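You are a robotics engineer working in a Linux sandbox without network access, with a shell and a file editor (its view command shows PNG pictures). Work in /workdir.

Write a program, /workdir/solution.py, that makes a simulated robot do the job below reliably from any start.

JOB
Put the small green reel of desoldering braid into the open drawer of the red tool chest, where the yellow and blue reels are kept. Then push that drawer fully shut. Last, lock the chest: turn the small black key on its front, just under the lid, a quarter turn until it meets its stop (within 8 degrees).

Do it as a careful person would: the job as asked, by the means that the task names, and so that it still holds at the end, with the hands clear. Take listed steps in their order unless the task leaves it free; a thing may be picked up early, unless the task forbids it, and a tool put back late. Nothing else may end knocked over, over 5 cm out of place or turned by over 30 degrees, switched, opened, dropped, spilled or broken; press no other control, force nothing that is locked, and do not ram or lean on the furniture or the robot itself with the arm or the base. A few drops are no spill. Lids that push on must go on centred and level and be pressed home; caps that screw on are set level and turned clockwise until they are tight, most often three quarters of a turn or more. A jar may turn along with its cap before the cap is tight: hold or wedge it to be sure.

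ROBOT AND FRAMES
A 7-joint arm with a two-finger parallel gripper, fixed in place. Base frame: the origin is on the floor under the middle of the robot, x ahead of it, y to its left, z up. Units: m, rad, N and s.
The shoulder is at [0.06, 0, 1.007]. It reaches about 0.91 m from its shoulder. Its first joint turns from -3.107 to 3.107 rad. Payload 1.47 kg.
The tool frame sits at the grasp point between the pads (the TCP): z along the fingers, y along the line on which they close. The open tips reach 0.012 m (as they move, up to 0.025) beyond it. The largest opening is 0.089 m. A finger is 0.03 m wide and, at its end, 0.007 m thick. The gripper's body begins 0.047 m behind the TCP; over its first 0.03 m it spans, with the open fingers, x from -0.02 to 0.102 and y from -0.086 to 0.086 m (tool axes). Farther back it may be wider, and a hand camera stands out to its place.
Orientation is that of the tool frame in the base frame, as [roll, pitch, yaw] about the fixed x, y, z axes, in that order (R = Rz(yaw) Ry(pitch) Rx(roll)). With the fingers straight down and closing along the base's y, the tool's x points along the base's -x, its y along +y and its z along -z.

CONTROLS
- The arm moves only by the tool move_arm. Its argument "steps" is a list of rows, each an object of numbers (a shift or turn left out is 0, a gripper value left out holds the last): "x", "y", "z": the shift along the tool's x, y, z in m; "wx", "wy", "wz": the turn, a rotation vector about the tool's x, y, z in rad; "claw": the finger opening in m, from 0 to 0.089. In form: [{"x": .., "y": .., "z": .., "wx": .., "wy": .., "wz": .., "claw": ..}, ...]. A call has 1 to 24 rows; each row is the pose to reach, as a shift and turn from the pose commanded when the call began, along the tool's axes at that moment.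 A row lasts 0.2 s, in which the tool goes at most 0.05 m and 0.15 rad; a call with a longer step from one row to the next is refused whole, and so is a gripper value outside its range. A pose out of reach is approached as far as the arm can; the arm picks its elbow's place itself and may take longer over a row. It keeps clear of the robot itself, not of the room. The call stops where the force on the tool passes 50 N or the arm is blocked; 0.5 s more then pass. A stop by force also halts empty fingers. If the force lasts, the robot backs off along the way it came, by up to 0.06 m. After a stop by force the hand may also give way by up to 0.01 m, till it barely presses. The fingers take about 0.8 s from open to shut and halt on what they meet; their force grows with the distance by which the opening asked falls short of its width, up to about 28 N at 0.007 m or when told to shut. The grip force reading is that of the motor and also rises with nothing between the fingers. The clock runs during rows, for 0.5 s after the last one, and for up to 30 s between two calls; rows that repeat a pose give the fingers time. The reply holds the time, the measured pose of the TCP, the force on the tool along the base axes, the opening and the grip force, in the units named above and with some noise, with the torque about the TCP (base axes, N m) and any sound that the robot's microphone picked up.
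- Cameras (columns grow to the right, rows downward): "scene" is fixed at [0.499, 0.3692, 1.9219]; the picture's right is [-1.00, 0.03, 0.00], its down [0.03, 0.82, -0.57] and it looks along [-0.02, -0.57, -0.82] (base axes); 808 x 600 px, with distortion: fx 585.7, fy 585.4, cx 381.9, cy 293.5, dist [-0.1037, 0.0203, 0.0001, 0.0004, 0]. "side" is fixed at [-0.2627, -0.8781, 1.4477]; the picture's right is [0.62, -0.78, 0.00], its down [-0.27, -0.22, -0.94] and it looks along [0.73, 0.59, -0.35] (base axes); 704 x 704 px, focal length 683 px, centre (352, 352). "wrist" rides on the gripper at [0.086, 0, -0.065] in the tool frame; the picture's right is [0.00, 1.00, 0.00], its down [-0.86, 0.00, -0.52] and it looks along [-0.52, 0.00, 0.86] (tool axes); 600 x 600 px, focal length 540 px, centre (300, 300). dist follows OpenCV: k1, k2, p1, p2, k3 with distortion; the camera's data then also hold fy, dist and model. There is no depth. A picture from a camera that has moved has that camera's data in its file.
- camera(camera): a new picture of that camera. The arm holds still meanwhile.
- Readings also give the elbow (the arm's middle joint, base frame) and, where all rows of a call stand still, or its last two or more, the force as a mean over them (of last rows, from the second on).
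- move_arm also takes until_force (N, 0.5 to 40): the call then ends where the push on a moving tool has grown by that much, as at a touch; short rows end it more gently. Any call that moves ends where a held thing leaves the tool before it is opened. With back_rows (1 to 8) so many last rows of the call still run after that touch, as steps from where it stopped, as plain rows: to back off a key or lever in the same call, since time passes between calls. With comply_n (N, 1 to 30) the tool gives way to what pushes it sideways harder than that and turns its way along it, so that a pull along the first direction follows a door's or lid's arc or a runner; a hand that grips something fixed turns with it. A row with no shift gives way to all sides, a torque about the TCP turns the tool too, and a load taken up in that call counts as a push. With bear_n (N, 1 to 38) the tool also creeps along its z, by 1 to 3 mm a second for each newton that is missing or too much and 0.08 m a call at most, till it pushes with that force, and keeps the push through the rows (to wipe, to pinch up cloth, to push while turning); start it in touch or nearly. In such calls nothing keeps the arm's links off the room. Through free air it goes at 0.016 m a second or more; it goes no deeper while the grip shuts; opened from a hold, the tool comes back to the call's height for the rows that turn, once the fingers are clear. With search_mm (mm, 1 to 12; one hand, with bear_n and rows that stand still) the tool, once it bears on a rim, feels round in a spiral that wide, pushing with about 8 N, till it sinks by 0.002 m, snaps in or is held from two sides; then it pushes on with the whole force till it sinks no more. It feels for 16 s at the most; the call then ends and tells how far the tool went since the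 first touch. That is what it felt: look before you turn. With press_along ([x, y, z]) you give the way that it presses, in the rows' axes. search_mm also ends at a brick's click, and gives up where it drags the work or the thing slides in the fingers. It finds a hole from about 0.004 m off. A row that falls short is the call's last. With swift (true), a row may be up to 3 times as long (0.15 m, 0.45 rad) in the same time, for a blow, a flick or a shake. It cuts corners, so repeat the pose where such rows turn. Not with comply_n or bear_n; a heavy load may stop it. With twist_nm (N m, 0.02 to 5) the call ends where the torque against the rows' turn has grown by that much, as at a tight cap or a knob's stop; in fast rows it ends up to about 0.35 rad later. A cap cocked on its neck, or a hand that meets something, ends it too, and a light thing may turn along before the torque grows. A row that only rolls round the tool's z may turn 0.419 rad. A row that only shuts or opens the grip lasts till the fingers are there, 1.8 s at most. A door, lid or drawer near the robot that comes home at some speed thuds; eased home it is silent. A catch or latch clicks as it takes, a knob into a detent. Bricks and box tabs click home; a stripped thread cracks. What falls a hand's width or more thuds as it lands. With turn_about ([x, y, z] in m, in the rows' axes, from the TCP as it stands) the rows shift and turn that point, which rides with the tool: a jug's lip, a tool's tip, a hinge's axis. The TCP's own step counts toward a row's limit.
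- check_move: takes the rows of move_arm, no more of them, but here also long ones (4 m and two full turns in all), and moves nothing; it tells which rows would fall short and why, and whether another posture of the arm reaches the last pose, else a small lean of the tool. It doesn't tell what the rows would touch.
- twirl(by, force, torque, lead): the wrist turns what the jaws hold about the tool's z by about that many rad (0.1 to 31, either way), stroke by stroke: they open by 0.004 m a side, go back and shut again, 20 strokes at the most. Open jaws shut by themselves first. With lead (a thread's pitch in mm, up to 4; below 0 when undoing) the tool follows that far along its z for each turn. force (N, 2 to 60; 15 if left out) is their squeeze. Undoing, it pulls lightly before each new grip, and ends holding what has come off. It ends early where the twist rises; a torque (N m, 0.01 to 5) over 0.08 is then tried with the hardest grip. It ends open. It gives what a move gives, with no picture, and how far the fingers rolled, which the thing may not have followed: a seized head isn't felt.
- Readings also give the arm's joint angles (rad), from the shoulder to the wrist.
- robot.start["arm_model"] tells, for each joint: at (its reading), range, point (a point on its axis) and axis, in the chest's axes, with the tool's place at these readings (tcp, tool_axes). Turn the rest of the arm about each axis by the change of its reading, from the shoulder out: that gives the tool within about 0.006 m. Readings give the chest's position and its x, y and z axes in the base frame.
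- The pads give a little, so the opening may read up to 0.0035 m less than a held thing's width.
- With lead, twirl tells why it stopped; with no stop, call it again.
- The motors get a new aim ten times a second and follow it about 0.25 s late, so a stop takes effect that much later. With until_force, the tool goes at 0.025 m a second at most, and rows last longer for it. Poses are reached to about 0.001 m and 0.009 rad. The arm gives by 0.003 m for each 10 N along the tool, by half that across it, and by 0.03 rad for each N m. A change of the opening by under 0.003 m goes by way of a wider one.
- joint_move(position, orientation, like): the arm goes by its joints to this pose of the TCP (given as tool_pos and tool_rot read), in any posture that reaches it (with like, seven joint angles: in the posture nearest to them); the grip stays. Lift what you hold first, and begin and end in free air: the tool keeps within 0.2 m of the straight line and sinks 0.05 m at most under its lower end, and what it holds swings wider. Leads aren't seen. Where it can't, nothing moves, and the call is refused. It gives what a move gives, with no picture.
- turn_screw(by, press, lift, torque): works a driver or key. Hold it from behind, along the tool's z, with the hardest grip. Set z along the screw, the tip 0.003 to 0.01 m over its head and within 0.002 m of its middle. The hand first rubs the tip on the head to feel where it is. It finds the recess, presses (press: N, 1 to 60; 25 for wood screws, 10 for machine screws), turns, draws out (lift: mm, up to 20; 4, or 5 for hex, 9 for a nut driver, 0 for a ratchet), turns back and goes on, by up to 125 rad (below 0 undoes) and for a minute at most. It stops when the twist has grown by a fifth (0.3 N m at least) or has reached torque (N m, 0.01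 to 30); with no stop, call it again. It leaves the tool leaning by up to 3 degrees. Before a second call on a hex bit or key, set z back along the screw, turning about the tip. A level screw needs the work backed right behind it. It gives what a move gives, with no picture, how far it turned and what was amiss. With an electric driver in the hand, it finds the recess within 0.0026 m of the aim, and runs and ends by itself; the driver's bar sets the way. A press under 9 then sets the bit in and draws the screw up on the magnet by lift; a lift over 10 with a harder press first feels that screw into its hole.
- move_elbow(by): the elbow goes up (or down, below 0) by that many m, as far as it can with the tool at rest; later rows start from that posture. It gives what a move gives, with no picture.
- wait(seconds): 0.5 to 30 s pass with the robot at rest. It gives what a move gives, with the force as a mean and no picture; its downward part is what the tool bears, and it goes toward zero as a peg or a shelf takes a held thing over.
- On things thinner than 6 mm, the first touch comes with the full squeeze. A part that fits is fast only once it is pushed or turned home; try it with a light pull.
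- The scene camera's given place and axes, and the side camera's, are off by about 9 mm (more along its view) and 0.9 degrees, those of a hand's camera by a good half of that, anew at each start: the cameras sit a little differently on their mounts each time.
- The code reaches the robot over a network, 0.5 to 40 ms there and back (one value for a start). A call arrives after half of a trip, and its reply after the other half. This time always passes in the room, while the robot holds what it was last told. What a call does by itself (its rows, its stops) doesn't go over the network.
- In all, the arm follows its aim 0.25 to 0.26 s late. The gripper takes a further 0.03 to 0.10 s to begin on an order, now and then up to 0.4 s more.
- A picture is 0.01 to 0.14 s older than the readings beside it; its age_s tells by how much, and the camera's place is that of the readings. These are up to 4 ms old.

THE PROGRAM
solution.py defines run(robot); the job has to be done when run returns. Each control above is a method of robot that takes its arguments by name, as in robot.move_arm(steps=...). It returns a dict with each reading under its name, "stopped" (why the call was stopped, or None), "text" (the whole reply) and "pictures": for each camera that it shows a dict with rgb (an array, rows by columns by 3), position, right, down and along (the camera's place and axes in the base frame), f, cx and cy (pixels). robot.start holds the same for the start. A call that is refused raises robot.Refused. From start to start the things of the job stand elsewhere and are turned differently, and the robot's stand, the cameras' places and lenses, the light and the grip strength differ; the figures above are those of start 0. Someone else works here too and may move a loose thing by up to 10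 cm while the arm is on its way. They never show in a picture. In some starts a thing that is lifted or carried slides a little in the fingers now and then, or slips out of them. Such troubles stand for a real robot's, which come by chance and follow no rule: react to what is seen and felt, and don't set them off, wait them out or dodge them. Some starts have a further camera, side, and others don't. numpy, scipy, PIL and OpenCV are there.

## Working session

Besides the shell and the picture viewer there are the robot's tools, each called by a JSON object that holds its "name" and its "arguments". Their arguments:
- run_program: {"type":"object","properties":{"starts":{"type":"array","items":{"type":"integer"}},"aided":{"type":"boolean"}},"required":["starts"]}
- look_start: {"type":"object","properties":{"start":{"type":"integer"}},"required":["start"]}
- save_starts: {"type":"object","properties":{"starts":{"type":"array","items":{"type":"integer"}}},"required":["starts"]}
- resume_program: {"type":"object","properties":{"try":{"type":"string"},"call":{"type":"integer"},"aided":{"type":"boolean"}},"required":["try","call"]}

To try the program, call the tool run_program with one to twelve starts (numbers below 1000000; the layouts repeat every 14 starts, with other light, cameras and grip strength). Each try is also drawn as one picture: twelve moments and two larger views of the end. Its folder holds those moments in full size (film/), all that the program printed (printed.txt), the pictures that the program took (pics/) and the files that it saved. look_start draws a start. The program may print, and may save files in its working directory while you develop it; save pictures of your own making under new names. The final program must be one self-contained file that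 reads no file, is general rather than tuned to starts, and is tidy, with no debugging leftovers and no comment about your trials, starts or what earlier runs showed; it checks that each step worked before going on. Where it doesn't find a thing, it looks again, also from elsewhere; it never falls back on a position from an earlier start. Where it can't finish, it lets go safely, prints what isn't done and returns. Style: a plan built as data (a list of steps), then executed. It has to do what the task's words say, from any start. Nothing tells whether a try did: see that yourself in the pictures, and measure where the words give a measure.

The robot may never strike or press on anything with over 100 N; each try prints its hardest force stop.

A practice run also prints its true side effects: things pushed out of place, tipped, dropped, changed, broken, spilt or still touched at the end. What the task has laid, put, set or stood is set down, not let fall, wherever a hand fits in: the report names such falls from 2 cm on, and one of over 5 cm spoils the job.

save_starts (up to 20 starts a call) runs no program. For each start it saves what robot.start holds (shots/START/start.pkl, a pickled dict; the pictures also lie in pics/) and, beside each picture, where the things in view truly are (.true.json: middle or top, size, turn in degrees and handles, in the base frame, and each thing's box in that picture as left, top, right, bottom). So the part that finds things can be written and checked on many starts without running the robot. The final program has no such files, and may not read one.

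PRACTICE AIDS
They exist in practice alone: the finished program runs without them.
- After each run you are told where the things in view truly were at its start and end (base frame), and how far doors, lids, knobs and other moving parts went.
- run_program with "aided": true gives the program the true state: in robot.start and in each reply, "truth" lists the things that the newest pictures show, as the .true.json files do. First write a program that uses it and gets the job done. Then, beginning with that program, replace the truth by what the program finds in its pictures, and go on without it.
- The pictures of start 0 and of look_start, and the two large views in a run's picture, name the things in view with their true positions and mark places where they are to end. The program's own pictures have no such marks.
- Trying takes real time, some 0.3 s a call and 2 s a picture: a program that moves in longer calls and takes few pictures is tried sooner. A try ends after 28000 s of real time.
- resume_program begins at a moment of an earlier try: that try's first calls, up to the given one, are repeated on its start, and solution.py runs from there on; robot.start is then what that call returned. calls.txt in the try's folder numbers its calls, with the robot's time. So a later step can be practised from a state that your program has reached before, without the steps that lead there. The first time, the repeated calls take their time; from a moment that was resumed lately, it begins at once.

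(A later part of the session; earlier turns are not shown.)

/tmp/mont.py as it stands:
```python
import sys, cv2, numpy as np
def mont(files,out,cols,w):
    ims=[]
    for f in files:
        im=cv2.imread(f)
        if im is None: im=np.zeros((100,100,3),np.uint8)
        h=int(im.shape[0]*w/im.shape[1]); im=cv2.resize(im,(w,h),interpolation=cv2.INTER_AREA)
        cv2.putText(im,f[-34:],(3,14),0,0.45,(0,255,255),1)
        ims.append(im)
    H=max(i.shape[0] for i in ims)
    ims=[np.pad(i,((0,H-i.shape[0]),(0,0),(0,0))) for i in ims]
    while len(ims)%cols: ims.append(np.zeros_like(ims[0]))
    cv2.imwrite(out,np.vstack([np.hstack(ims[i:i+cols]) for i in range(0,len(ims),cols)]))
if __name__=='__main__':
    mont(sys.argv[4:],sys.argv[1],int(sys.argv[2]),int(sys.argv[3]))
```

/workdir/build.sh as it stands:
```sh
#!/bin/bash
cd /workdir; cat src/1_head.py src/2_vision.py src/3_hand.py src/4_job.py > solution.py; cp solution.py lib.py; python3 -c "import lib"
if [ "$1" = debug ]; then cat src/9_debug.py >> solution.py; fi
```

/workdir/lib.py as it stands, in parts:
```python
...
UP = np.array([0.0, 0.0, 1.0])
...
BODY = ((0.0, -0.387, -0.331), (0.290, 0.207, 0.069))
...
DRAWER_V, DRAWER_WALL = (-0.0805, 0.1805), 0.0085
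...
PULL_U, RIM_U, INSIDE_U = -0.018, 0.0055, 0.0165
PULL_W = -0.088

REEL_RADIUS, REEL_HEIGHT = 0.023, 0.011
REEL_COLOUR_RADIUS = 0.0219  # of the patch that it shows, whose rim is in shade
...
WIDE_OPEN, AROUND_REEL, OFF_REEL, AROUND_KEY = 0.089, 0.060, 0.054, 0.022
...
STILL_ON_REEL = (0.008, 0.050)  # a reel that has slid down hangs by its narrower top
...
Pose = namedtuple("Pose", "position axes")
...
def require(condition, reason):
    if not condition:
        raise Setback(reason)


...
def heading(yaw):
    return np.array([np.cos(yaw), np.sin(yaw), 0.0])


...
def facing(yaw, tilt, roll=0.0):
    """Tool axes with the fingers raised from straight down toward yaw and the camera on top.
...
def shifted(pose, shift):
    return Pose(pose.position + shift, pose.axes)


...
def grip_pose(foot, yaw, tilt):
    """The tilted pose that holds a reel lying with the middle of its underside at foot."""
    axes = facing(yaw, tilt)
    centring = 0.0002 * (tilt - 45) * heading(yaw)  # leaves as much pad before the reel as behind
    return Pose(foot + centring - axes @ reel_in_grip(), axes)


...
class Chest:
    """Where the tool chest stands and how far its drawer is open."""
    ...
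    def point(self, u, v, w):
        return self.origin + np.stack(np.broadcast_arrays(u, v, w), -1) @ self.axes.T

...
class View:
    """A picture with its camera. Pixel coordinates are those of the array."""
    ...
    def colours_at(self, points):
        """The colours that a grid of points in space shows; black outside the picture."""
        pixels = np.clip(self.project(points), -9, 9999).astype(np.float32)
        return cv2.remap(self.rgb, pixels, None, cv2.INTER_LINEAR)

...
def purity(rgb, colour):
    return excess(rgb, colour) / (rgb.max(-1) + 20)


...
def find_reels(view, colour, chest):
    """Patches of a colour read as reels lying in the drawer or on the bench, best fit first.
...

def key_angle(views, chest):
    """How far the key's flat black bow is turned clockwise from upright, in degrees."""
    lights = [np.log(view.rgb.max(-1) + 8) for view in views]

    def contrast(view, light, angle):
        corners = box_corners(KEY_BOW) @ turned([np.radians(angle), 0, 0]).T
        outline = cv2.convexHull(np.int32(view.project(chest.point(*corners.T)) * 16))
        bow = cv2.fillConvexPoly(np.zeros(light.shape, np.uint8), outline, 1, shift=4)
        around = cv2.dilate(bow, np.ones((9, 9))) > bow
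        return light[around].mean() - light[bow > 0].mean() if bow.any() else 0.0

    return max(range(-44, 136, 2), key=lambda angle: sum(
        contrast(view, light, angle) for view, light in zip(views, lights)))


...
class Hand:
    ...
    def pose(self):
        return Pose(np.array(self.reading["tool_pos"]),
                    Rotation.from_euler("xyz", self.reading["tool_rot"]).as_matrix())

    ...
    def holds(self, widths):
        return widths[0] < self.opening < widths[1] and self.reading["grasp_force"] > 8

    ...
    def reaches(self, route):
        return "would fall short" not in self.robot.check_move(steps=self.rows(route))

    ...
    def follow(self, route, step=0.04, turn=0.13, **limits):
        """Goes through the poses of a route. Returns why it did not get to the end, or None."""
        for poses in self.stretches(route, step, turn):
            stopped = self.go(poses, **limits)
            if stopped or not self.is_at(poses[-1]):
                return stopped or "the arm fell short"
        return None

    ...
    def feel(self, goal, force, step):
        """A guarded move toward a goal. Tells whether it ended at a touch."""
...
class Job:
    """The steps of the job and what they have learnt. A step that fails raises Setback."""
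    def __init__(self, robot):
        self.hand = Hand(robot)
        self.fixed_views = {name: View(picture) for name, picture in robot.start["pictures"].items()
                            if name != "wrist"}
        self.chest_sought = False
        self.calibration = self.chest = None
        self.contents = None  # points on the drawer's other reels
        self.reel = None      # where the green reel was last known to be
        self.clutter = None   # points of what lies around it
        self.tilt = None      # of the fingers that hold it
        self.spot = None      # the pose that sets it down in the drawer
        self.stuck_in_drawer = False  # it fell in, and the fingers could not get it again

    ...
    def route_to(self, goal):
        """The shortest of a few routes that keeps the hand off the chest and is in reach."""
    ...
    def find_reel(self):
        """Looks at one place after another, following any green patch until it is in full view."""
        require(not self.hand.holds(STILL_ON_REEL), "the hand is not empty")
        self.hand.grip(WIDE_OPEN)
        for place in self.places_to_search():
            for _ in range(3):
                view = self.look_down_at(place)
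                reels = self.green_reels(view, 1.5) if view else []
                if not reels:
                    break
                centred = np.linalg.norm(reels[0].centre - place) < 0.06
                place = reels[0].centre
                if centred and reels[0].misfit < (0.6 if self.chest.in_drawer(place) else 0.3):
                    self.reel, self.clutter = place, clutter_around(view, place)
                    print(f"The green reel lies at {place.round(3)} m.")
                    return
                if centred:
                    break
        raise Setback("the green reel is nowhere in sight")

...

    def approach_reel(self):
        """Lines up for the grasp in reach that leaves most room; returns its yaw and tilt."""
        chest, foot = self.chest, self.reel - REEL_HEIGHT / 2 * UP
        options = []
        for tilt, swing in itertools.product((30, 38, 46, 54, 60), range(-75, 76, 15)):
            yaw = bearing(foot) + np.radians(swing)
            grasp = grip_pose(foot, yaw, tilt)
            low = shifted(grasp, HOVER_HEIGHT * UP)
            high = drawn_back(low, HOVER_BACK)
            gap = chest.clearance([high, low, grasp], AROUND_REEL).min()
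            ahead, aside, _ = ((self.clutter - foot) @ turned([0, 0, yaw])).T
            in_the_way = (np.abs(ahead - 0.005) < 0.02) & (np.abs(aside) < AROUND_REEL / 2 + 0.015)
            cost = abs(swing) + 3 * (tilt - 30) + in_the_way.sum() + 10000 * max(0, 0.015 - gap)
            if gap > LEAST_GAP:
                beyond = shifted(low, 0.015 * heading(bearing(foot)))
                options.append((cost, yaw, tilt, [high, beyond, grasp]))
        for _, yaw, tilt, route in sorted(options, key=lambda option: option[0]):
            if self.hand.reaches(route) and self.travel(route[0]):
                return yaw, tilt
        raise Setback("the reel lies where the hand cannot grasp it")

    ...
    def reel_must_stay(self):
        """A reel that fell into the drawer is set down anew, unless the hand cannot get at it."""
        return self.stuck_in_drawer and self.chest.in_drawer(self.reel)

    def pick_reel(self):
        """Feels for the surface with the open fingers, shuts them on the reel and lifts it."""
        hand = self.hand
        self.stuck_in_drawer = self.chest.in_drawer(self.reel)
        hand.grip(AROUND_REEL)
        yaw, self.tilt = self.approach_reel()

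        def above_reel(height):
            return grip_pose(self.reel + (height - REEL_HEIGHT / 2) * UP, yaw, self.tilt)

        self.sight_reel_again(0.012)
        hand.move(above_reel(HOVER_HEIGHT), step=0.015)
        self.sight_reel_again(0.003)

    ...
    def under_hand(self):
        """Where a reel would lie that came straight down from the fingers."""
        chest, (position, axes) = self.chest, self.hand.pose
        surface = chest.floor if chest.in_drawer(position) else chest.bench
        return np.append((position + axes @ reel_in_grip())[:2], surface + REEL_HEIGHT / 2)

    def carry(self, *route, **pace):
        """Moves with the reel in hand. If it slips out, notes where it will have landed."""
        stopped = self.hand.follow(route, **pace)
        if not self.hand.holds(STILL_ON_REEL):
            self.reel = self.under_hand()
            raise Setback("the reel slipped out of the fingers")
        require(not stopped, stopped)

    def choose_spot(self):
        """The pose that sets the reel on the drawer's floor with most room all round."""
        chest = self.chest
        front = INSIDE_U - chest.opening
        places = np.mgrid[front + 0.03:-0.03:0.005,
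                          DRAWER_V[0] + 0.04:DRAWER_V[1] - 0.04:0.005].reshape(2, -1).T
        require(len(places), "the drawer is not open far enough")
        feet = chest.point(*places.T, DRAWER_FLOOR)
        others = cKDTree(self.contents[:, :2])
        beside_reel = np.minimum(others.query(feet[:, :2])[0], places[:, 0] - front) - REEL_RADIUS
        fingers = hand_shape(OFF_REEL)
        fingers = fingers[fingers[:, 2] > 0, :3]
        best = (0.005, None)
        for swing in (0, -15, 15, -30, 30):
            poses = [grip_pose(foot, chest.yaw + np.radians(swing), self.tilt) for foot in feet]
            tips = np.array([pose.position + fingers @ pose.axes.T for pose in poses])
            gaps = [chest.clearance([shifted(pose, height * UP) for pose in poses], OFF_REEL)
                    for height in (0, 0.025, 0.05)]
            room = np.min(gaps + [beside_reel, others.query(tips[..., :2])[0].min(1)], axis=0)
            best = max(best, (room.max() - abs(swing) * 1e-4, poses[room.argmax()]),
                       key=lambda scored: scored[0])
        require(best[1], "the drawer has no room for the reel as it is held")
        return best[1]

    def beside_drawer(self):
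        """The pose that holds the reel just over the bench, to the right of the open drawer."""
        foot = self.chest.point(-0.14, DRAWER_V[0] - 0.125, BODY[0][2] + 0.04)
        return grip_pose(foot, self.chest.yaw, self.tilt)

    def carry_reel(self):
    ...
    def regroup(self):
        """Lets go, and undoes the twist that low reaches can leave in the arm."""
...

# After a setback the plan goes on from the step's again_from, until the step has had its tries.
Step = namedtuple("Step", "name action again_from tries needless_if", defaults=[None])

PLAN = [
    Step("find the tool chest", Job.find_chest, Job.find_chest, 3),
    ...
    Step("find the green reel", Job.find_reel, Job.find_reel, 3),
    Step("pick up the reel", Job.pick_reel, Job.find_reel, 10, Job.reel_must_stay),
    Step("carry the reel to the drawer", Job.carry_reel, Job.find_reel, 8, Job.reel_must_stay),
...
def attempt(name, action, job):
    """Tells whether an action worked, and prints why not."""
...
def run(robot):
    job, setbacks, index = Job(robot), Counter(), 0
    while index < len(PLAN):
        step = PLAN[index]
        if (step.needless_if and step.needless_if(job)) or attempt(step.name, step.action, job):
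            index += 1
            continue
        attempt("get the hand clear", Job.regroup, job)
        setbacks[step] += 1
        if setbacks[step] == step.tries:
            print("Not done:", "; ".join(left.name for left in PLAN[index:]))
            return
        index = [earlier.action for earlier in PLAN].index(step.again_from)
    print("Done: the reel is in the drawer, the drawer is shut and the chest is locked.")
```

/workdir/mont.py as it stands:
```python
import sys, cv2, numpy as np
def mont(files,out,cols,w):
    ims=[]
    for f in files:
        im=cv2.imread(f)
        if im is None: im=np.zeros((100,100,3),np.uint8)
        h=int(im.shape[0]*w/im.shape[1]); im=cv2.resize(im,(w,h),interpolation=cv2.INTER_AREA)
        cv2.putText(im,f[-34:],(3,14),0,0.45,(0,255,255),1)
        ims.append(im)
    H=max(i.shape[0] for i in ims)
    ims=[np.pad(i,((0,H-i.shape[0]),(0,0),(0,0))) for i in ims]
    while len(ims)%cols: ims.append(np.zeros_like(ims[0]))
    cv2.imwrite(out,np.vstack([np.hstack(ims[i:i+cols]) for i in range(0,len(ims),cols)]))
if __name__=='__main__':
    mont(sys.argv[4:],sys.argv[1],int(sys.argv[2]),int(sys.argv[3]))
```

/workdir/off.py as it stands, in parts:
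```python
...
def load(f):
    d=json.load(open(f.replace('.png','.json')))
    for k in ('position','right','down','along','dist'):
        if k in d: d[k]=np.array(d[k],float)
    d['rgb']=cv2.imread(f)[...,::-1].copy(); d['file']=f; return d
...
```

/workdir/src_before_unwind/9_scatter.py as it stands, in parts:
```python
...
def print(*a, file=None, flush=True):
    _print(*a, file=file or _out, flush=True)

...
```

{"name": "resume_program", "arguments": {"try": "034_start11906", "call": 131}}

```text
start 11906: the program ran to its end; ended at 175 s after 14 calls; force stops 0; side effects: none; picture: runs/035_start11906/film.png
truly, at the start (base frame, m): desoldering braid middle [0.034, -0.728, 0.905], turned 125.0 degrees; inside of the tool chest braid drawer top [0.494, -0.497, 1.114], turned -135.0 degrees; tool chest braid drawer middle [0.473, -0.477, 1.122], slid to 0.15 (shut 0.0, open 0.212); tool chest lock key middle [0.453, -0.527, 1.231], turned to 0.0 degrees (shut 0.0, open 90.0); desoldering braid middle [0.461, -0.464, 1.119], turned -125.0 degrees; desoldering braid middle [0.516, -0.404, 1.119], turned -141.0 degrees
truly, at the end (base frame, m): desoldering braid middle [0.194, -0.584, 0.905], turned -146.0 degrees; inside of the tool chest braid drawer top [0.494, -0.497, 1.114], turned -135.0 degrees; tool chest braid drawer middle [0.473, -0.477, 1.122], slid to 0.15 (shut 0.0, open 0.212); tool chest lock key middle [0.453, -0.527, 1.231], turned to 0.0 degrees (shut 0.0, open 90.0); heat sink middle [0.132, -0.846, 0.91], turned -120.0 degrees; tool chest spools drawer middle [0.478, -0.68, 0.941], slid to 0.0 (shut 0.0, open 0.212); tool chest boards drawer middle [0.478, -0.68, 1.006], slid to 0.0 (shut 0.0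, open 0.212); tool chest stubs drawer middle [0.381, -0.782, 1.122], slid to 0.0 (shut 0.0, open 0.212); tool chest drivers drawer middle [0.478, -0.68, 1.067], slid to 0.0 (shut 0.0, open 0.212); desoldering braid middle [0.461, -0.464, 1.119], turned -125.0 degrees; tool chest flux drawer middle [0.381, -0.782, 1.171], slid to 0.0 (shut 0.0, open 0.212); desoldering braid middle [0.53, -0.529, 1.119], turned -129.0 degrees; desoldering braid middle [0.516, -0.404, 1.119], turned -141.0 degrees; flux pen middle [0.469, -0.286, 0.908], turned -55.0 degrees; brass standoff middle [0.559, -0.361, 0.913], turned -135.0 degrees; antistatic tray middle [-0.005, -0.97, 0.912], turned -134.0 degrees
truly, parts that move: tool chest braid drawer slides from 0 (shut) to 212 (open) mm: 150 at the start, 150 to 150 on the way, 150 at the end; tool chest lock key turns from 0 (shut) to 90 (open) degrees: 0 at the start, 0 to 0 on the way, 0 at the end; tool chest spools drawer slides from 0 (shut) to 212 (open) mm: 0 at the start, 0 to 0 on the way, 0 at the end; tool chest boards drawer slides from 0 (shut) to 212 (open) mm: 0 at the start, 0 to 0 on the way, 0 at the end; tool chest drivers drawer slides from 0 (shut) to 212 (open) mm: 0 at the start, 0 to 0 on the way, 0 at the end; tool chest stubs drawer slides from 0 (shut) to 212 (open) mm: 0 at the start, 0 to 0 on the way, 0 at the end; tool chest flux drawer slides from 0 (shut) to 212 (open) mm: 0 at the start, 0 to 0 on the way, 0 at the end; tool chest tweezers drawer slides from 0 (shut) to 212 (open) mm: 0 at the start, 0 to 0 on the way, 0 at the end
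start p [ 0.2037 -0.5836  0.933 ] F [0.2, 0.0, 0.1] T [-0.03, 0.03, 0.0] w 0.0453 g 20.5 None None
arc 0 p [ 0.2038 -0.5843  0.9325] F [-0.2, 2.9, 9.9] T [0.12, -0.1, 0.05] w 0.0453 g 19.6 None None
0453
grasp_force: 19.6
joint angles: [-2.292, 0.691, 1.011, 1.649, -0.014, 0.995, 1.716]
elbow: [-0.0433, -0.185, 1.2134]
joints allow a turn about the tool's z of: [1.571, -5.411]
chest position: [-0.0001, 0.0001, 1.0071]
chest axes: [[1.0, 0.0, 0.0001], [0.0, 1.0, -0.0003], [-0.0001, 0.0003, 1.0]]
arc 10 p [ 0.2021 -0.5839  0.9328] F [1.7, -0.2, 8.4] T [0.03, -0.19, 0.02] w 0.0453 g 20.5 None None

grip_width: 0.0453
grasp_force: 20.5
joint angles: [-2.3, 0.689, 1.014, 1.658, -0.009, 0.99, 1.707]
elbow: [-0.0449, -0.1869, 1.2147]
joints allow a turn about the tool's z of: [1.571, -5.411]
chest position: [-0.0, 0.0, 1.0071]
chest axes: [[1.0, 0.0, 0.0], [0.0, 1.0, -0.0002], [0.0, 0.0002, 1.0]]
arc 20 p [ 0.1956 -0.5837  0.932 ] F [1.7, 0.2, 7.2] T [0.02, -0.21, 0.0] w 0.0453 g 19.7 None None
ip_width: 0.0453
grasp_force: 19.7
joint angles: [-2.307, 0.681, 1.007, 1.662, -0.009, 0.993, 1.707]
elbow: [-0.0454, -0.1807, 1.2165]
joints allow a turn about the tool's z of: [1.571, -5.411]
chest position: [-0.0, 0.0, 1.0071]
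chest axes: [[1.0, 0.0, 0.0], [0.0, 1.0, -0.0001], [0.0, 0.0001, 1.0]]
arc 30 p [ 0.1911 -0.5837  0.9306] F [2.6, -0.8, 8.2] T [0.0, -0.2, -0.06] w 0.0453 g 20.2 None None
6]
grip_width: 0.0453
grasp_force: 20.2
joint angles: [-2.306, 0.688, 1.0, 1.648, -0.01, 1.012, 1.698]
elbow: [-0.0488, -0.182, 1.215]
joints allow a turn about the tool's z of: [1.571, -5.411]
chest position: [-0.0, 0.0, 1.0071]
chest axes: [[1.0, 0.0, 0.0], [0.0, 1.0, -0.0001], [0.0, 0.0001, 1.0]]
arc 40 p [ 0.1886 -0.5841  0.9294] F [0.3, -1.2, 8.1] T [0.0, -0.21, 0.0] w 0.0453 g 20.2 None None
rip_width: 0.0453
grasp_force: 20.2
joint angles: [-2.307, 0.689, 0.998, 1.649, -0.01, 1.012, 1.693]
elbow: [-0.0469, -0.1851, 1.2158]
joints allow a turn about the tool's z of: [1.571, -5.411]
chest position: [-0.0, 0.0, 1.0071]
chest axes: [[1.0, 0.0, 0.0], [0.0, 1.0, -0.0001], [0.0, 0.0001, 1.0]]
open p [ 0.1883 -0.5839  0.9295] F [0.3, 0.2, 1.0] T [-0.01, 0.0, -0.01] w 0.0638 g 0.1 None None
```

```bash
cd /workdir; python3 mont.py v/flip1.png 3 400 runs/035_start11906/pics/*wrist.png; ls runs/035_start11906/pics/
```

```text
158_wrist.json
158_wrist.png
161_wrist.json
161_wrist.png
163_wrist.json
163_wrist.png
166_wrist.json
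166_wrist.png
168_wrist.json
168_wrist.png
170_wrist.json
170_wrist.png
173_wrist.json
173_wrist.png
```

View /workdir/v/flip1.png

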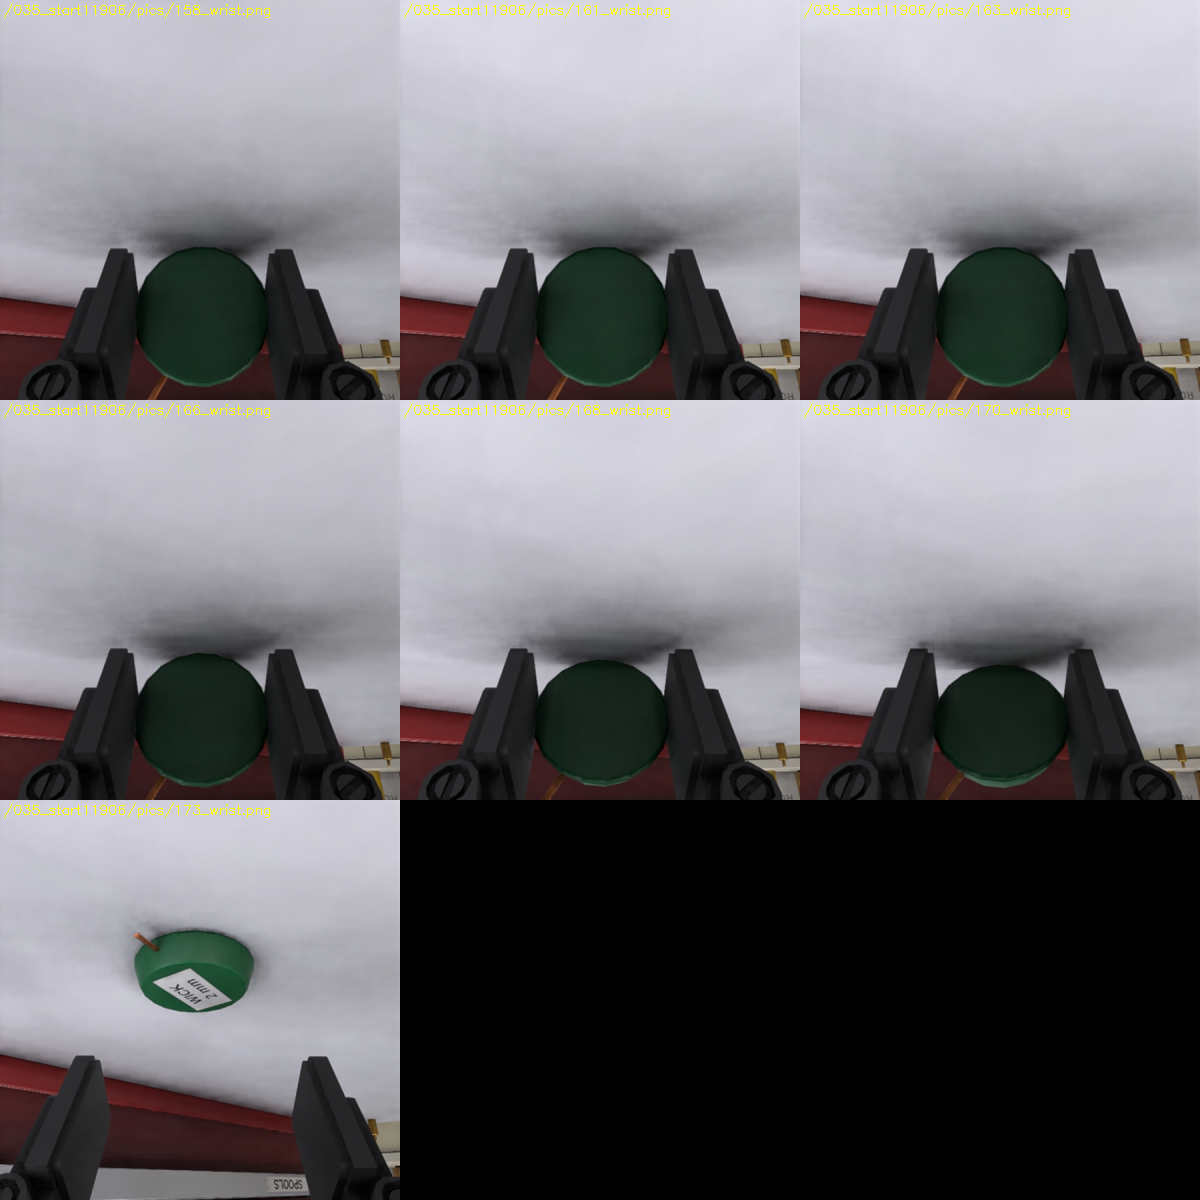

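```bash
cd /workdir; cp -r src src_before_turnover; python3 - <<'EOF'
import re
p='src/2_vision.py'; s=open(p).read()
s=s.replace('''def key_angle(views, chest):''','''def shows_label(view, centre):
    """Whether a green reel lies with its white label up; its underside is plain."""
    x, y = np.mgrid[-0.018:0.018:0.001, -0.018:0.018:0.001]
    top = centre + np.stack([x, y, 0 * x + REEL_HEIGHT / 2], -1)
    greenness = purity(view.colours_at(top), "green")
    return np.median(greenness[np.hypot(x, y) < 0.006]) < 0.5 * np.percentile(greenness, 80)


def key_angle(views, chest):''')
open(p,'w').write(s)
EOF
./build.sh; cp final_candidate_2.py solution.py
cat > t_label.py <<'EOF'
import glob, json, re, sys, numpy as np
from PIL import Image
from lib import *
rows=[]
for run in sorted(glob.glob('runs/0[1-3]*_start*')):
    try: txt=open(run+'/printed.txt').read()
    except: continue
    m=re.search(r"lock is at \[(.*?)\] m; its drawer is open by ([\d.]+)",txt)
    if not m: continue
    places=[np.array(list(map(float,x.split()))) for x in re.findall(r"reel lies at \[(.*?)\]",txt)]
    if not places: continue
    lock=np.array(list(map(float,m.group(1).split())))
    chest=Chest(lock+[5,5,0],0,0.0)
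    for f in sorted(glob.glob(run+'/pics/*wrist.json')):
        d=json.load(open(f))
        pos=np.array(d['position']); al=np.array(d['along'])
        ok=False
        for p in places:
            r=p-pos; dist=np.linalg.norm(r)
            if p[2]<0.95 and 0.19<dist<0.34 and r@al/dist>0.97: ok=True
        if not ok: continue
        d['rgb']=np.array(Image.open(f[:-5]+'.png').convert('RGB'))
        v=View(d)
        rs=[r for r in find_reels(v,'green',chest) if r.misfit<0.35]
        if not rs: continue
        c=rs[0].centre
        x, y = np.mgrid[-0.018:0.018:0.001, -0.018:0.018:0.001]
        g=purity(v.colours_at(c+np.stack([x,y,0*x+REEL_HEIGHT/2],-1)),'green')
        rows.append((np.median(g[np.hypot(x,y)<0.006])/np.percentile(g,80),f,round(-rs[0].direction[2],2)))
rows.sort()
r=np.array([x[0] for x in rows]); print(len(r)); print(np.histogram(r,np.arange(-0.6,1.3,0.1)))
for x in rows:
    if x[0]>0.25: print(round(x[0],2),x[1],x[2])
EOF
python3 t_label.py
```

```text
71
(array([ 0,  0,  0,  1, 21, 41,  3,  0,  0,  0,  0,  0,  0,  0,  0,  5,  0,
        0]), array([-6.00000000e-01, -5.00000000e-01, -4.00000000e-01, -3.00000000e-01,
       -2.00000000e-01, -1.00000000e-01, -1.11022302e-16,  1.00000000e-01,
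        2.00000000e-01,  3.00000000e-01,  4.00000000e-01,  5.00000000e-01,
        6.00000000e-01,  7.00000000e-01,  8.00000000e-01,  9.00000000e-01,
        1.00000000e+00,  1.10000000e+00,  1.20000000e+00]))
0.98 runs/030_start11906/pics/084_wrist.json 1.0
0.98 runs/030_start11906/pics/112_wrist.json 1.0
0.98 runs/030_start11906/pics/074_wrist.json 1.0
0.98 runs/033_start11906/pics/130_wrist.json 1.0
0.98 runs/030_start11906/pics/046_wrist.json 0.89
```

```bash
cd /workdir; python3 - <<'EOF'
p='src/4_job.py'; s=open(p).read()
def rep(a,b):
    global s
    assert s.count(a)==1,(a,s.count(a))
    s=s.replace(a,b)
rep('''        self.clutter = None   # points of what lies around it
''','''        self.clutter = None   # points of what lies around it
        self.label_up = None  # a reel that has fallen may lie the other way up
''')
rep('''                    print(f"The green reel lies at {place.round(3)} m.")
''','''                    self.label_up = shows_label(view, place)
                    print(f"The green reel lies at {place.round(3)} m, "
                          f"label {'up' if self.label_up else 'down'}.")
''')
rep('''    def approach_reel(self):''','''    def approach_reel(self, best_tilt):''')
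rep('''            cost = abs(swing) + 3 * (tilt - 30) + in_the_way.sum() + 10000 * max(0, 0.015 - gap)
''','''            cost = (abs(swing) + 3 * abs(tilt - best_tilt) + in_the_way.sum()
                    + 10000 * max(0, 0.015 - gap))
''')
rep('''    def pick_reel(self):''','''    def pick_reel(self, best_tilt=30):''')
rep('''self.approach_reel()''','''self.approach_reel(best_tilt)''')
rep('''    def choose_spot(self):''','''    def reel_needs_no_turning(self):
        return self.label_up or self.reel_must_stay()

    def turn_reel_over(self):
        """Stands the reel on its rim and draws it along, so that it swivels on in the fingers."""
        hand, chest = self.hand, self.chest
        self.pick_reel(best_tilt=60)
        require(self.tilt > 50, "the fingers hold it too steeply for a quarter turn")
        grip = grip_pose(-REEL_HEIGHT / 2 * UP, 0.0, self.tilt)
        middle = grip.axes.T @ -grip.position

        def holding(height, swing, tilt):
            axes = facing(chest.yaw + np.radians(swing), tilt)
            return Pose(chest.point(*BESIDE_DRAWER) + height * UP - axes @ middle, axes)

        route = self.route_to(holding(0.04, 0, 25))
        swing_round = [holding(0.04, -70, 0), holding(0.04, -135, -30)]
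        require(route and hand.reaches(route + swing_round), "the arm has no room to turn it")
        self.carry(*route, *swing_round)
        self.reel = self.under_hand()
        touched = hand.feel(holding(REEL_RADIUS - 0.008, -135, -30), force=2.5, step=0.0012)
        require(touched and hand.holds(STILL_ON_REEL), "the reel did not come to stand on its rim")
        onward = 0.014 * heading(chest.yaw + np.radians(-135)) - 0.003 * UP
        hand.follow([shifted(hand.pose, onward)], step=0.001,
                    bear_n=8, press_along=(hand.pose.axes.T @ -UP).tolist())
        hand.grip(AROUND_REEL)
        self.regroup()
        self.find_reel()
        require(self.label_up, "the reel has fallen back")

    def choose_spot(self):''')
rep('''        foot = self.chest.point(-0.14, DRAWER_V[0] - 0.125, BODY[0][2] + 0.04)
        return grip_pose(foot, self.chest.yaw, self.tilt)
''','''        return grip_pose(self.chest.point(*BESIDE_DRAWER) + 0.04 * UP, self.chest.yaw, self.tilt)
''')
rep('''# After a setback the plan goes on from the step's again_from, until the step has had its tries.
Step = namedtuple("Step", "name action again_from tries needless_if", defaults=[None])
''','''# After a setback the plan goes on from the step's again_from, until the step has had its tries.
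# Then it ends, unless the later steps can do without that one.
Step = namedtuple("Step", "name action again_from tries needless_if vital", defaults=[None, True])
''')
rep('''    Step("pick up the reel",''','''    Step("turn the reel label up", Job.turn_reel_over, Job.find_reel, 6, Job.reel_needs_no_turning,
         vital=False),
    Step("pick up the reel",''')
rep('''        if (step.needless_if and step.needless_if(job)) or attempt(step.name, step.action, job):
            index += 1
            continue
        attempt("get the hand clear", Job.regroup, job)
        setbacks[step] += 1
        if setbacks[step] == step.tries:
            print("Not done:", "; ".join(left.name for left in PLAN[index:]))
            return
''','''        skipped = setbacks[step] == step.tries or (step.needless_if and step.needless_if(job))
        if skipped or attempt(step.name, step.action, job):
            index += 1
            continue
        attempt("get the hand clear", Job.regroup, job)
        setbacks[step] += 1
        if setbacks[step] == step.tries and step.vital:
            print("Not done:", "; ".join(left.name for left in PLAN[index:]))
            return
''')
rep('''    print("Done: the reel is in the drawer, the drawer is shut and the chest is locked.")''','''    print("Done: the reel is in the drawer, the drawer is shut and the chest is locked.")
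    if not job.label_up:
        print("Not done: the reel lies upside down.")''')
open(p,'w').write(s)
p='src/1_head.py'; s=open(p).read()
rep('''PULL_W = -0.088
''','''PULL_W = -0.088
BESIDE_DRAWER = (-0.14, DRAWER_V[0] - 0.125, BODY[0][2])  # a place on the bench, in the open
''')
open(p,'w').write(s)
EOF
cat > src/9_upturn.py <<'EOF'


_find = Job.find_reel
_lies = [True]
def _find_lying(self):
    _find(self)
    if _lies:
        _lies.pop()
        self.label_up = False
        print("HARNESS: pretend label down")
Job.find_reel = _find_lying
PLAN = [s._replace(action=_find_lying if s.action is _find else s.action, again_from=_find_lying if s.again_from is _find else s.again_from) for s in PLAN[:8]]
EOF
./build.sh debug && cat src/9_upturn.py >> solution.py; awk 'length>100' lib.py
```

```text
(no output)
```

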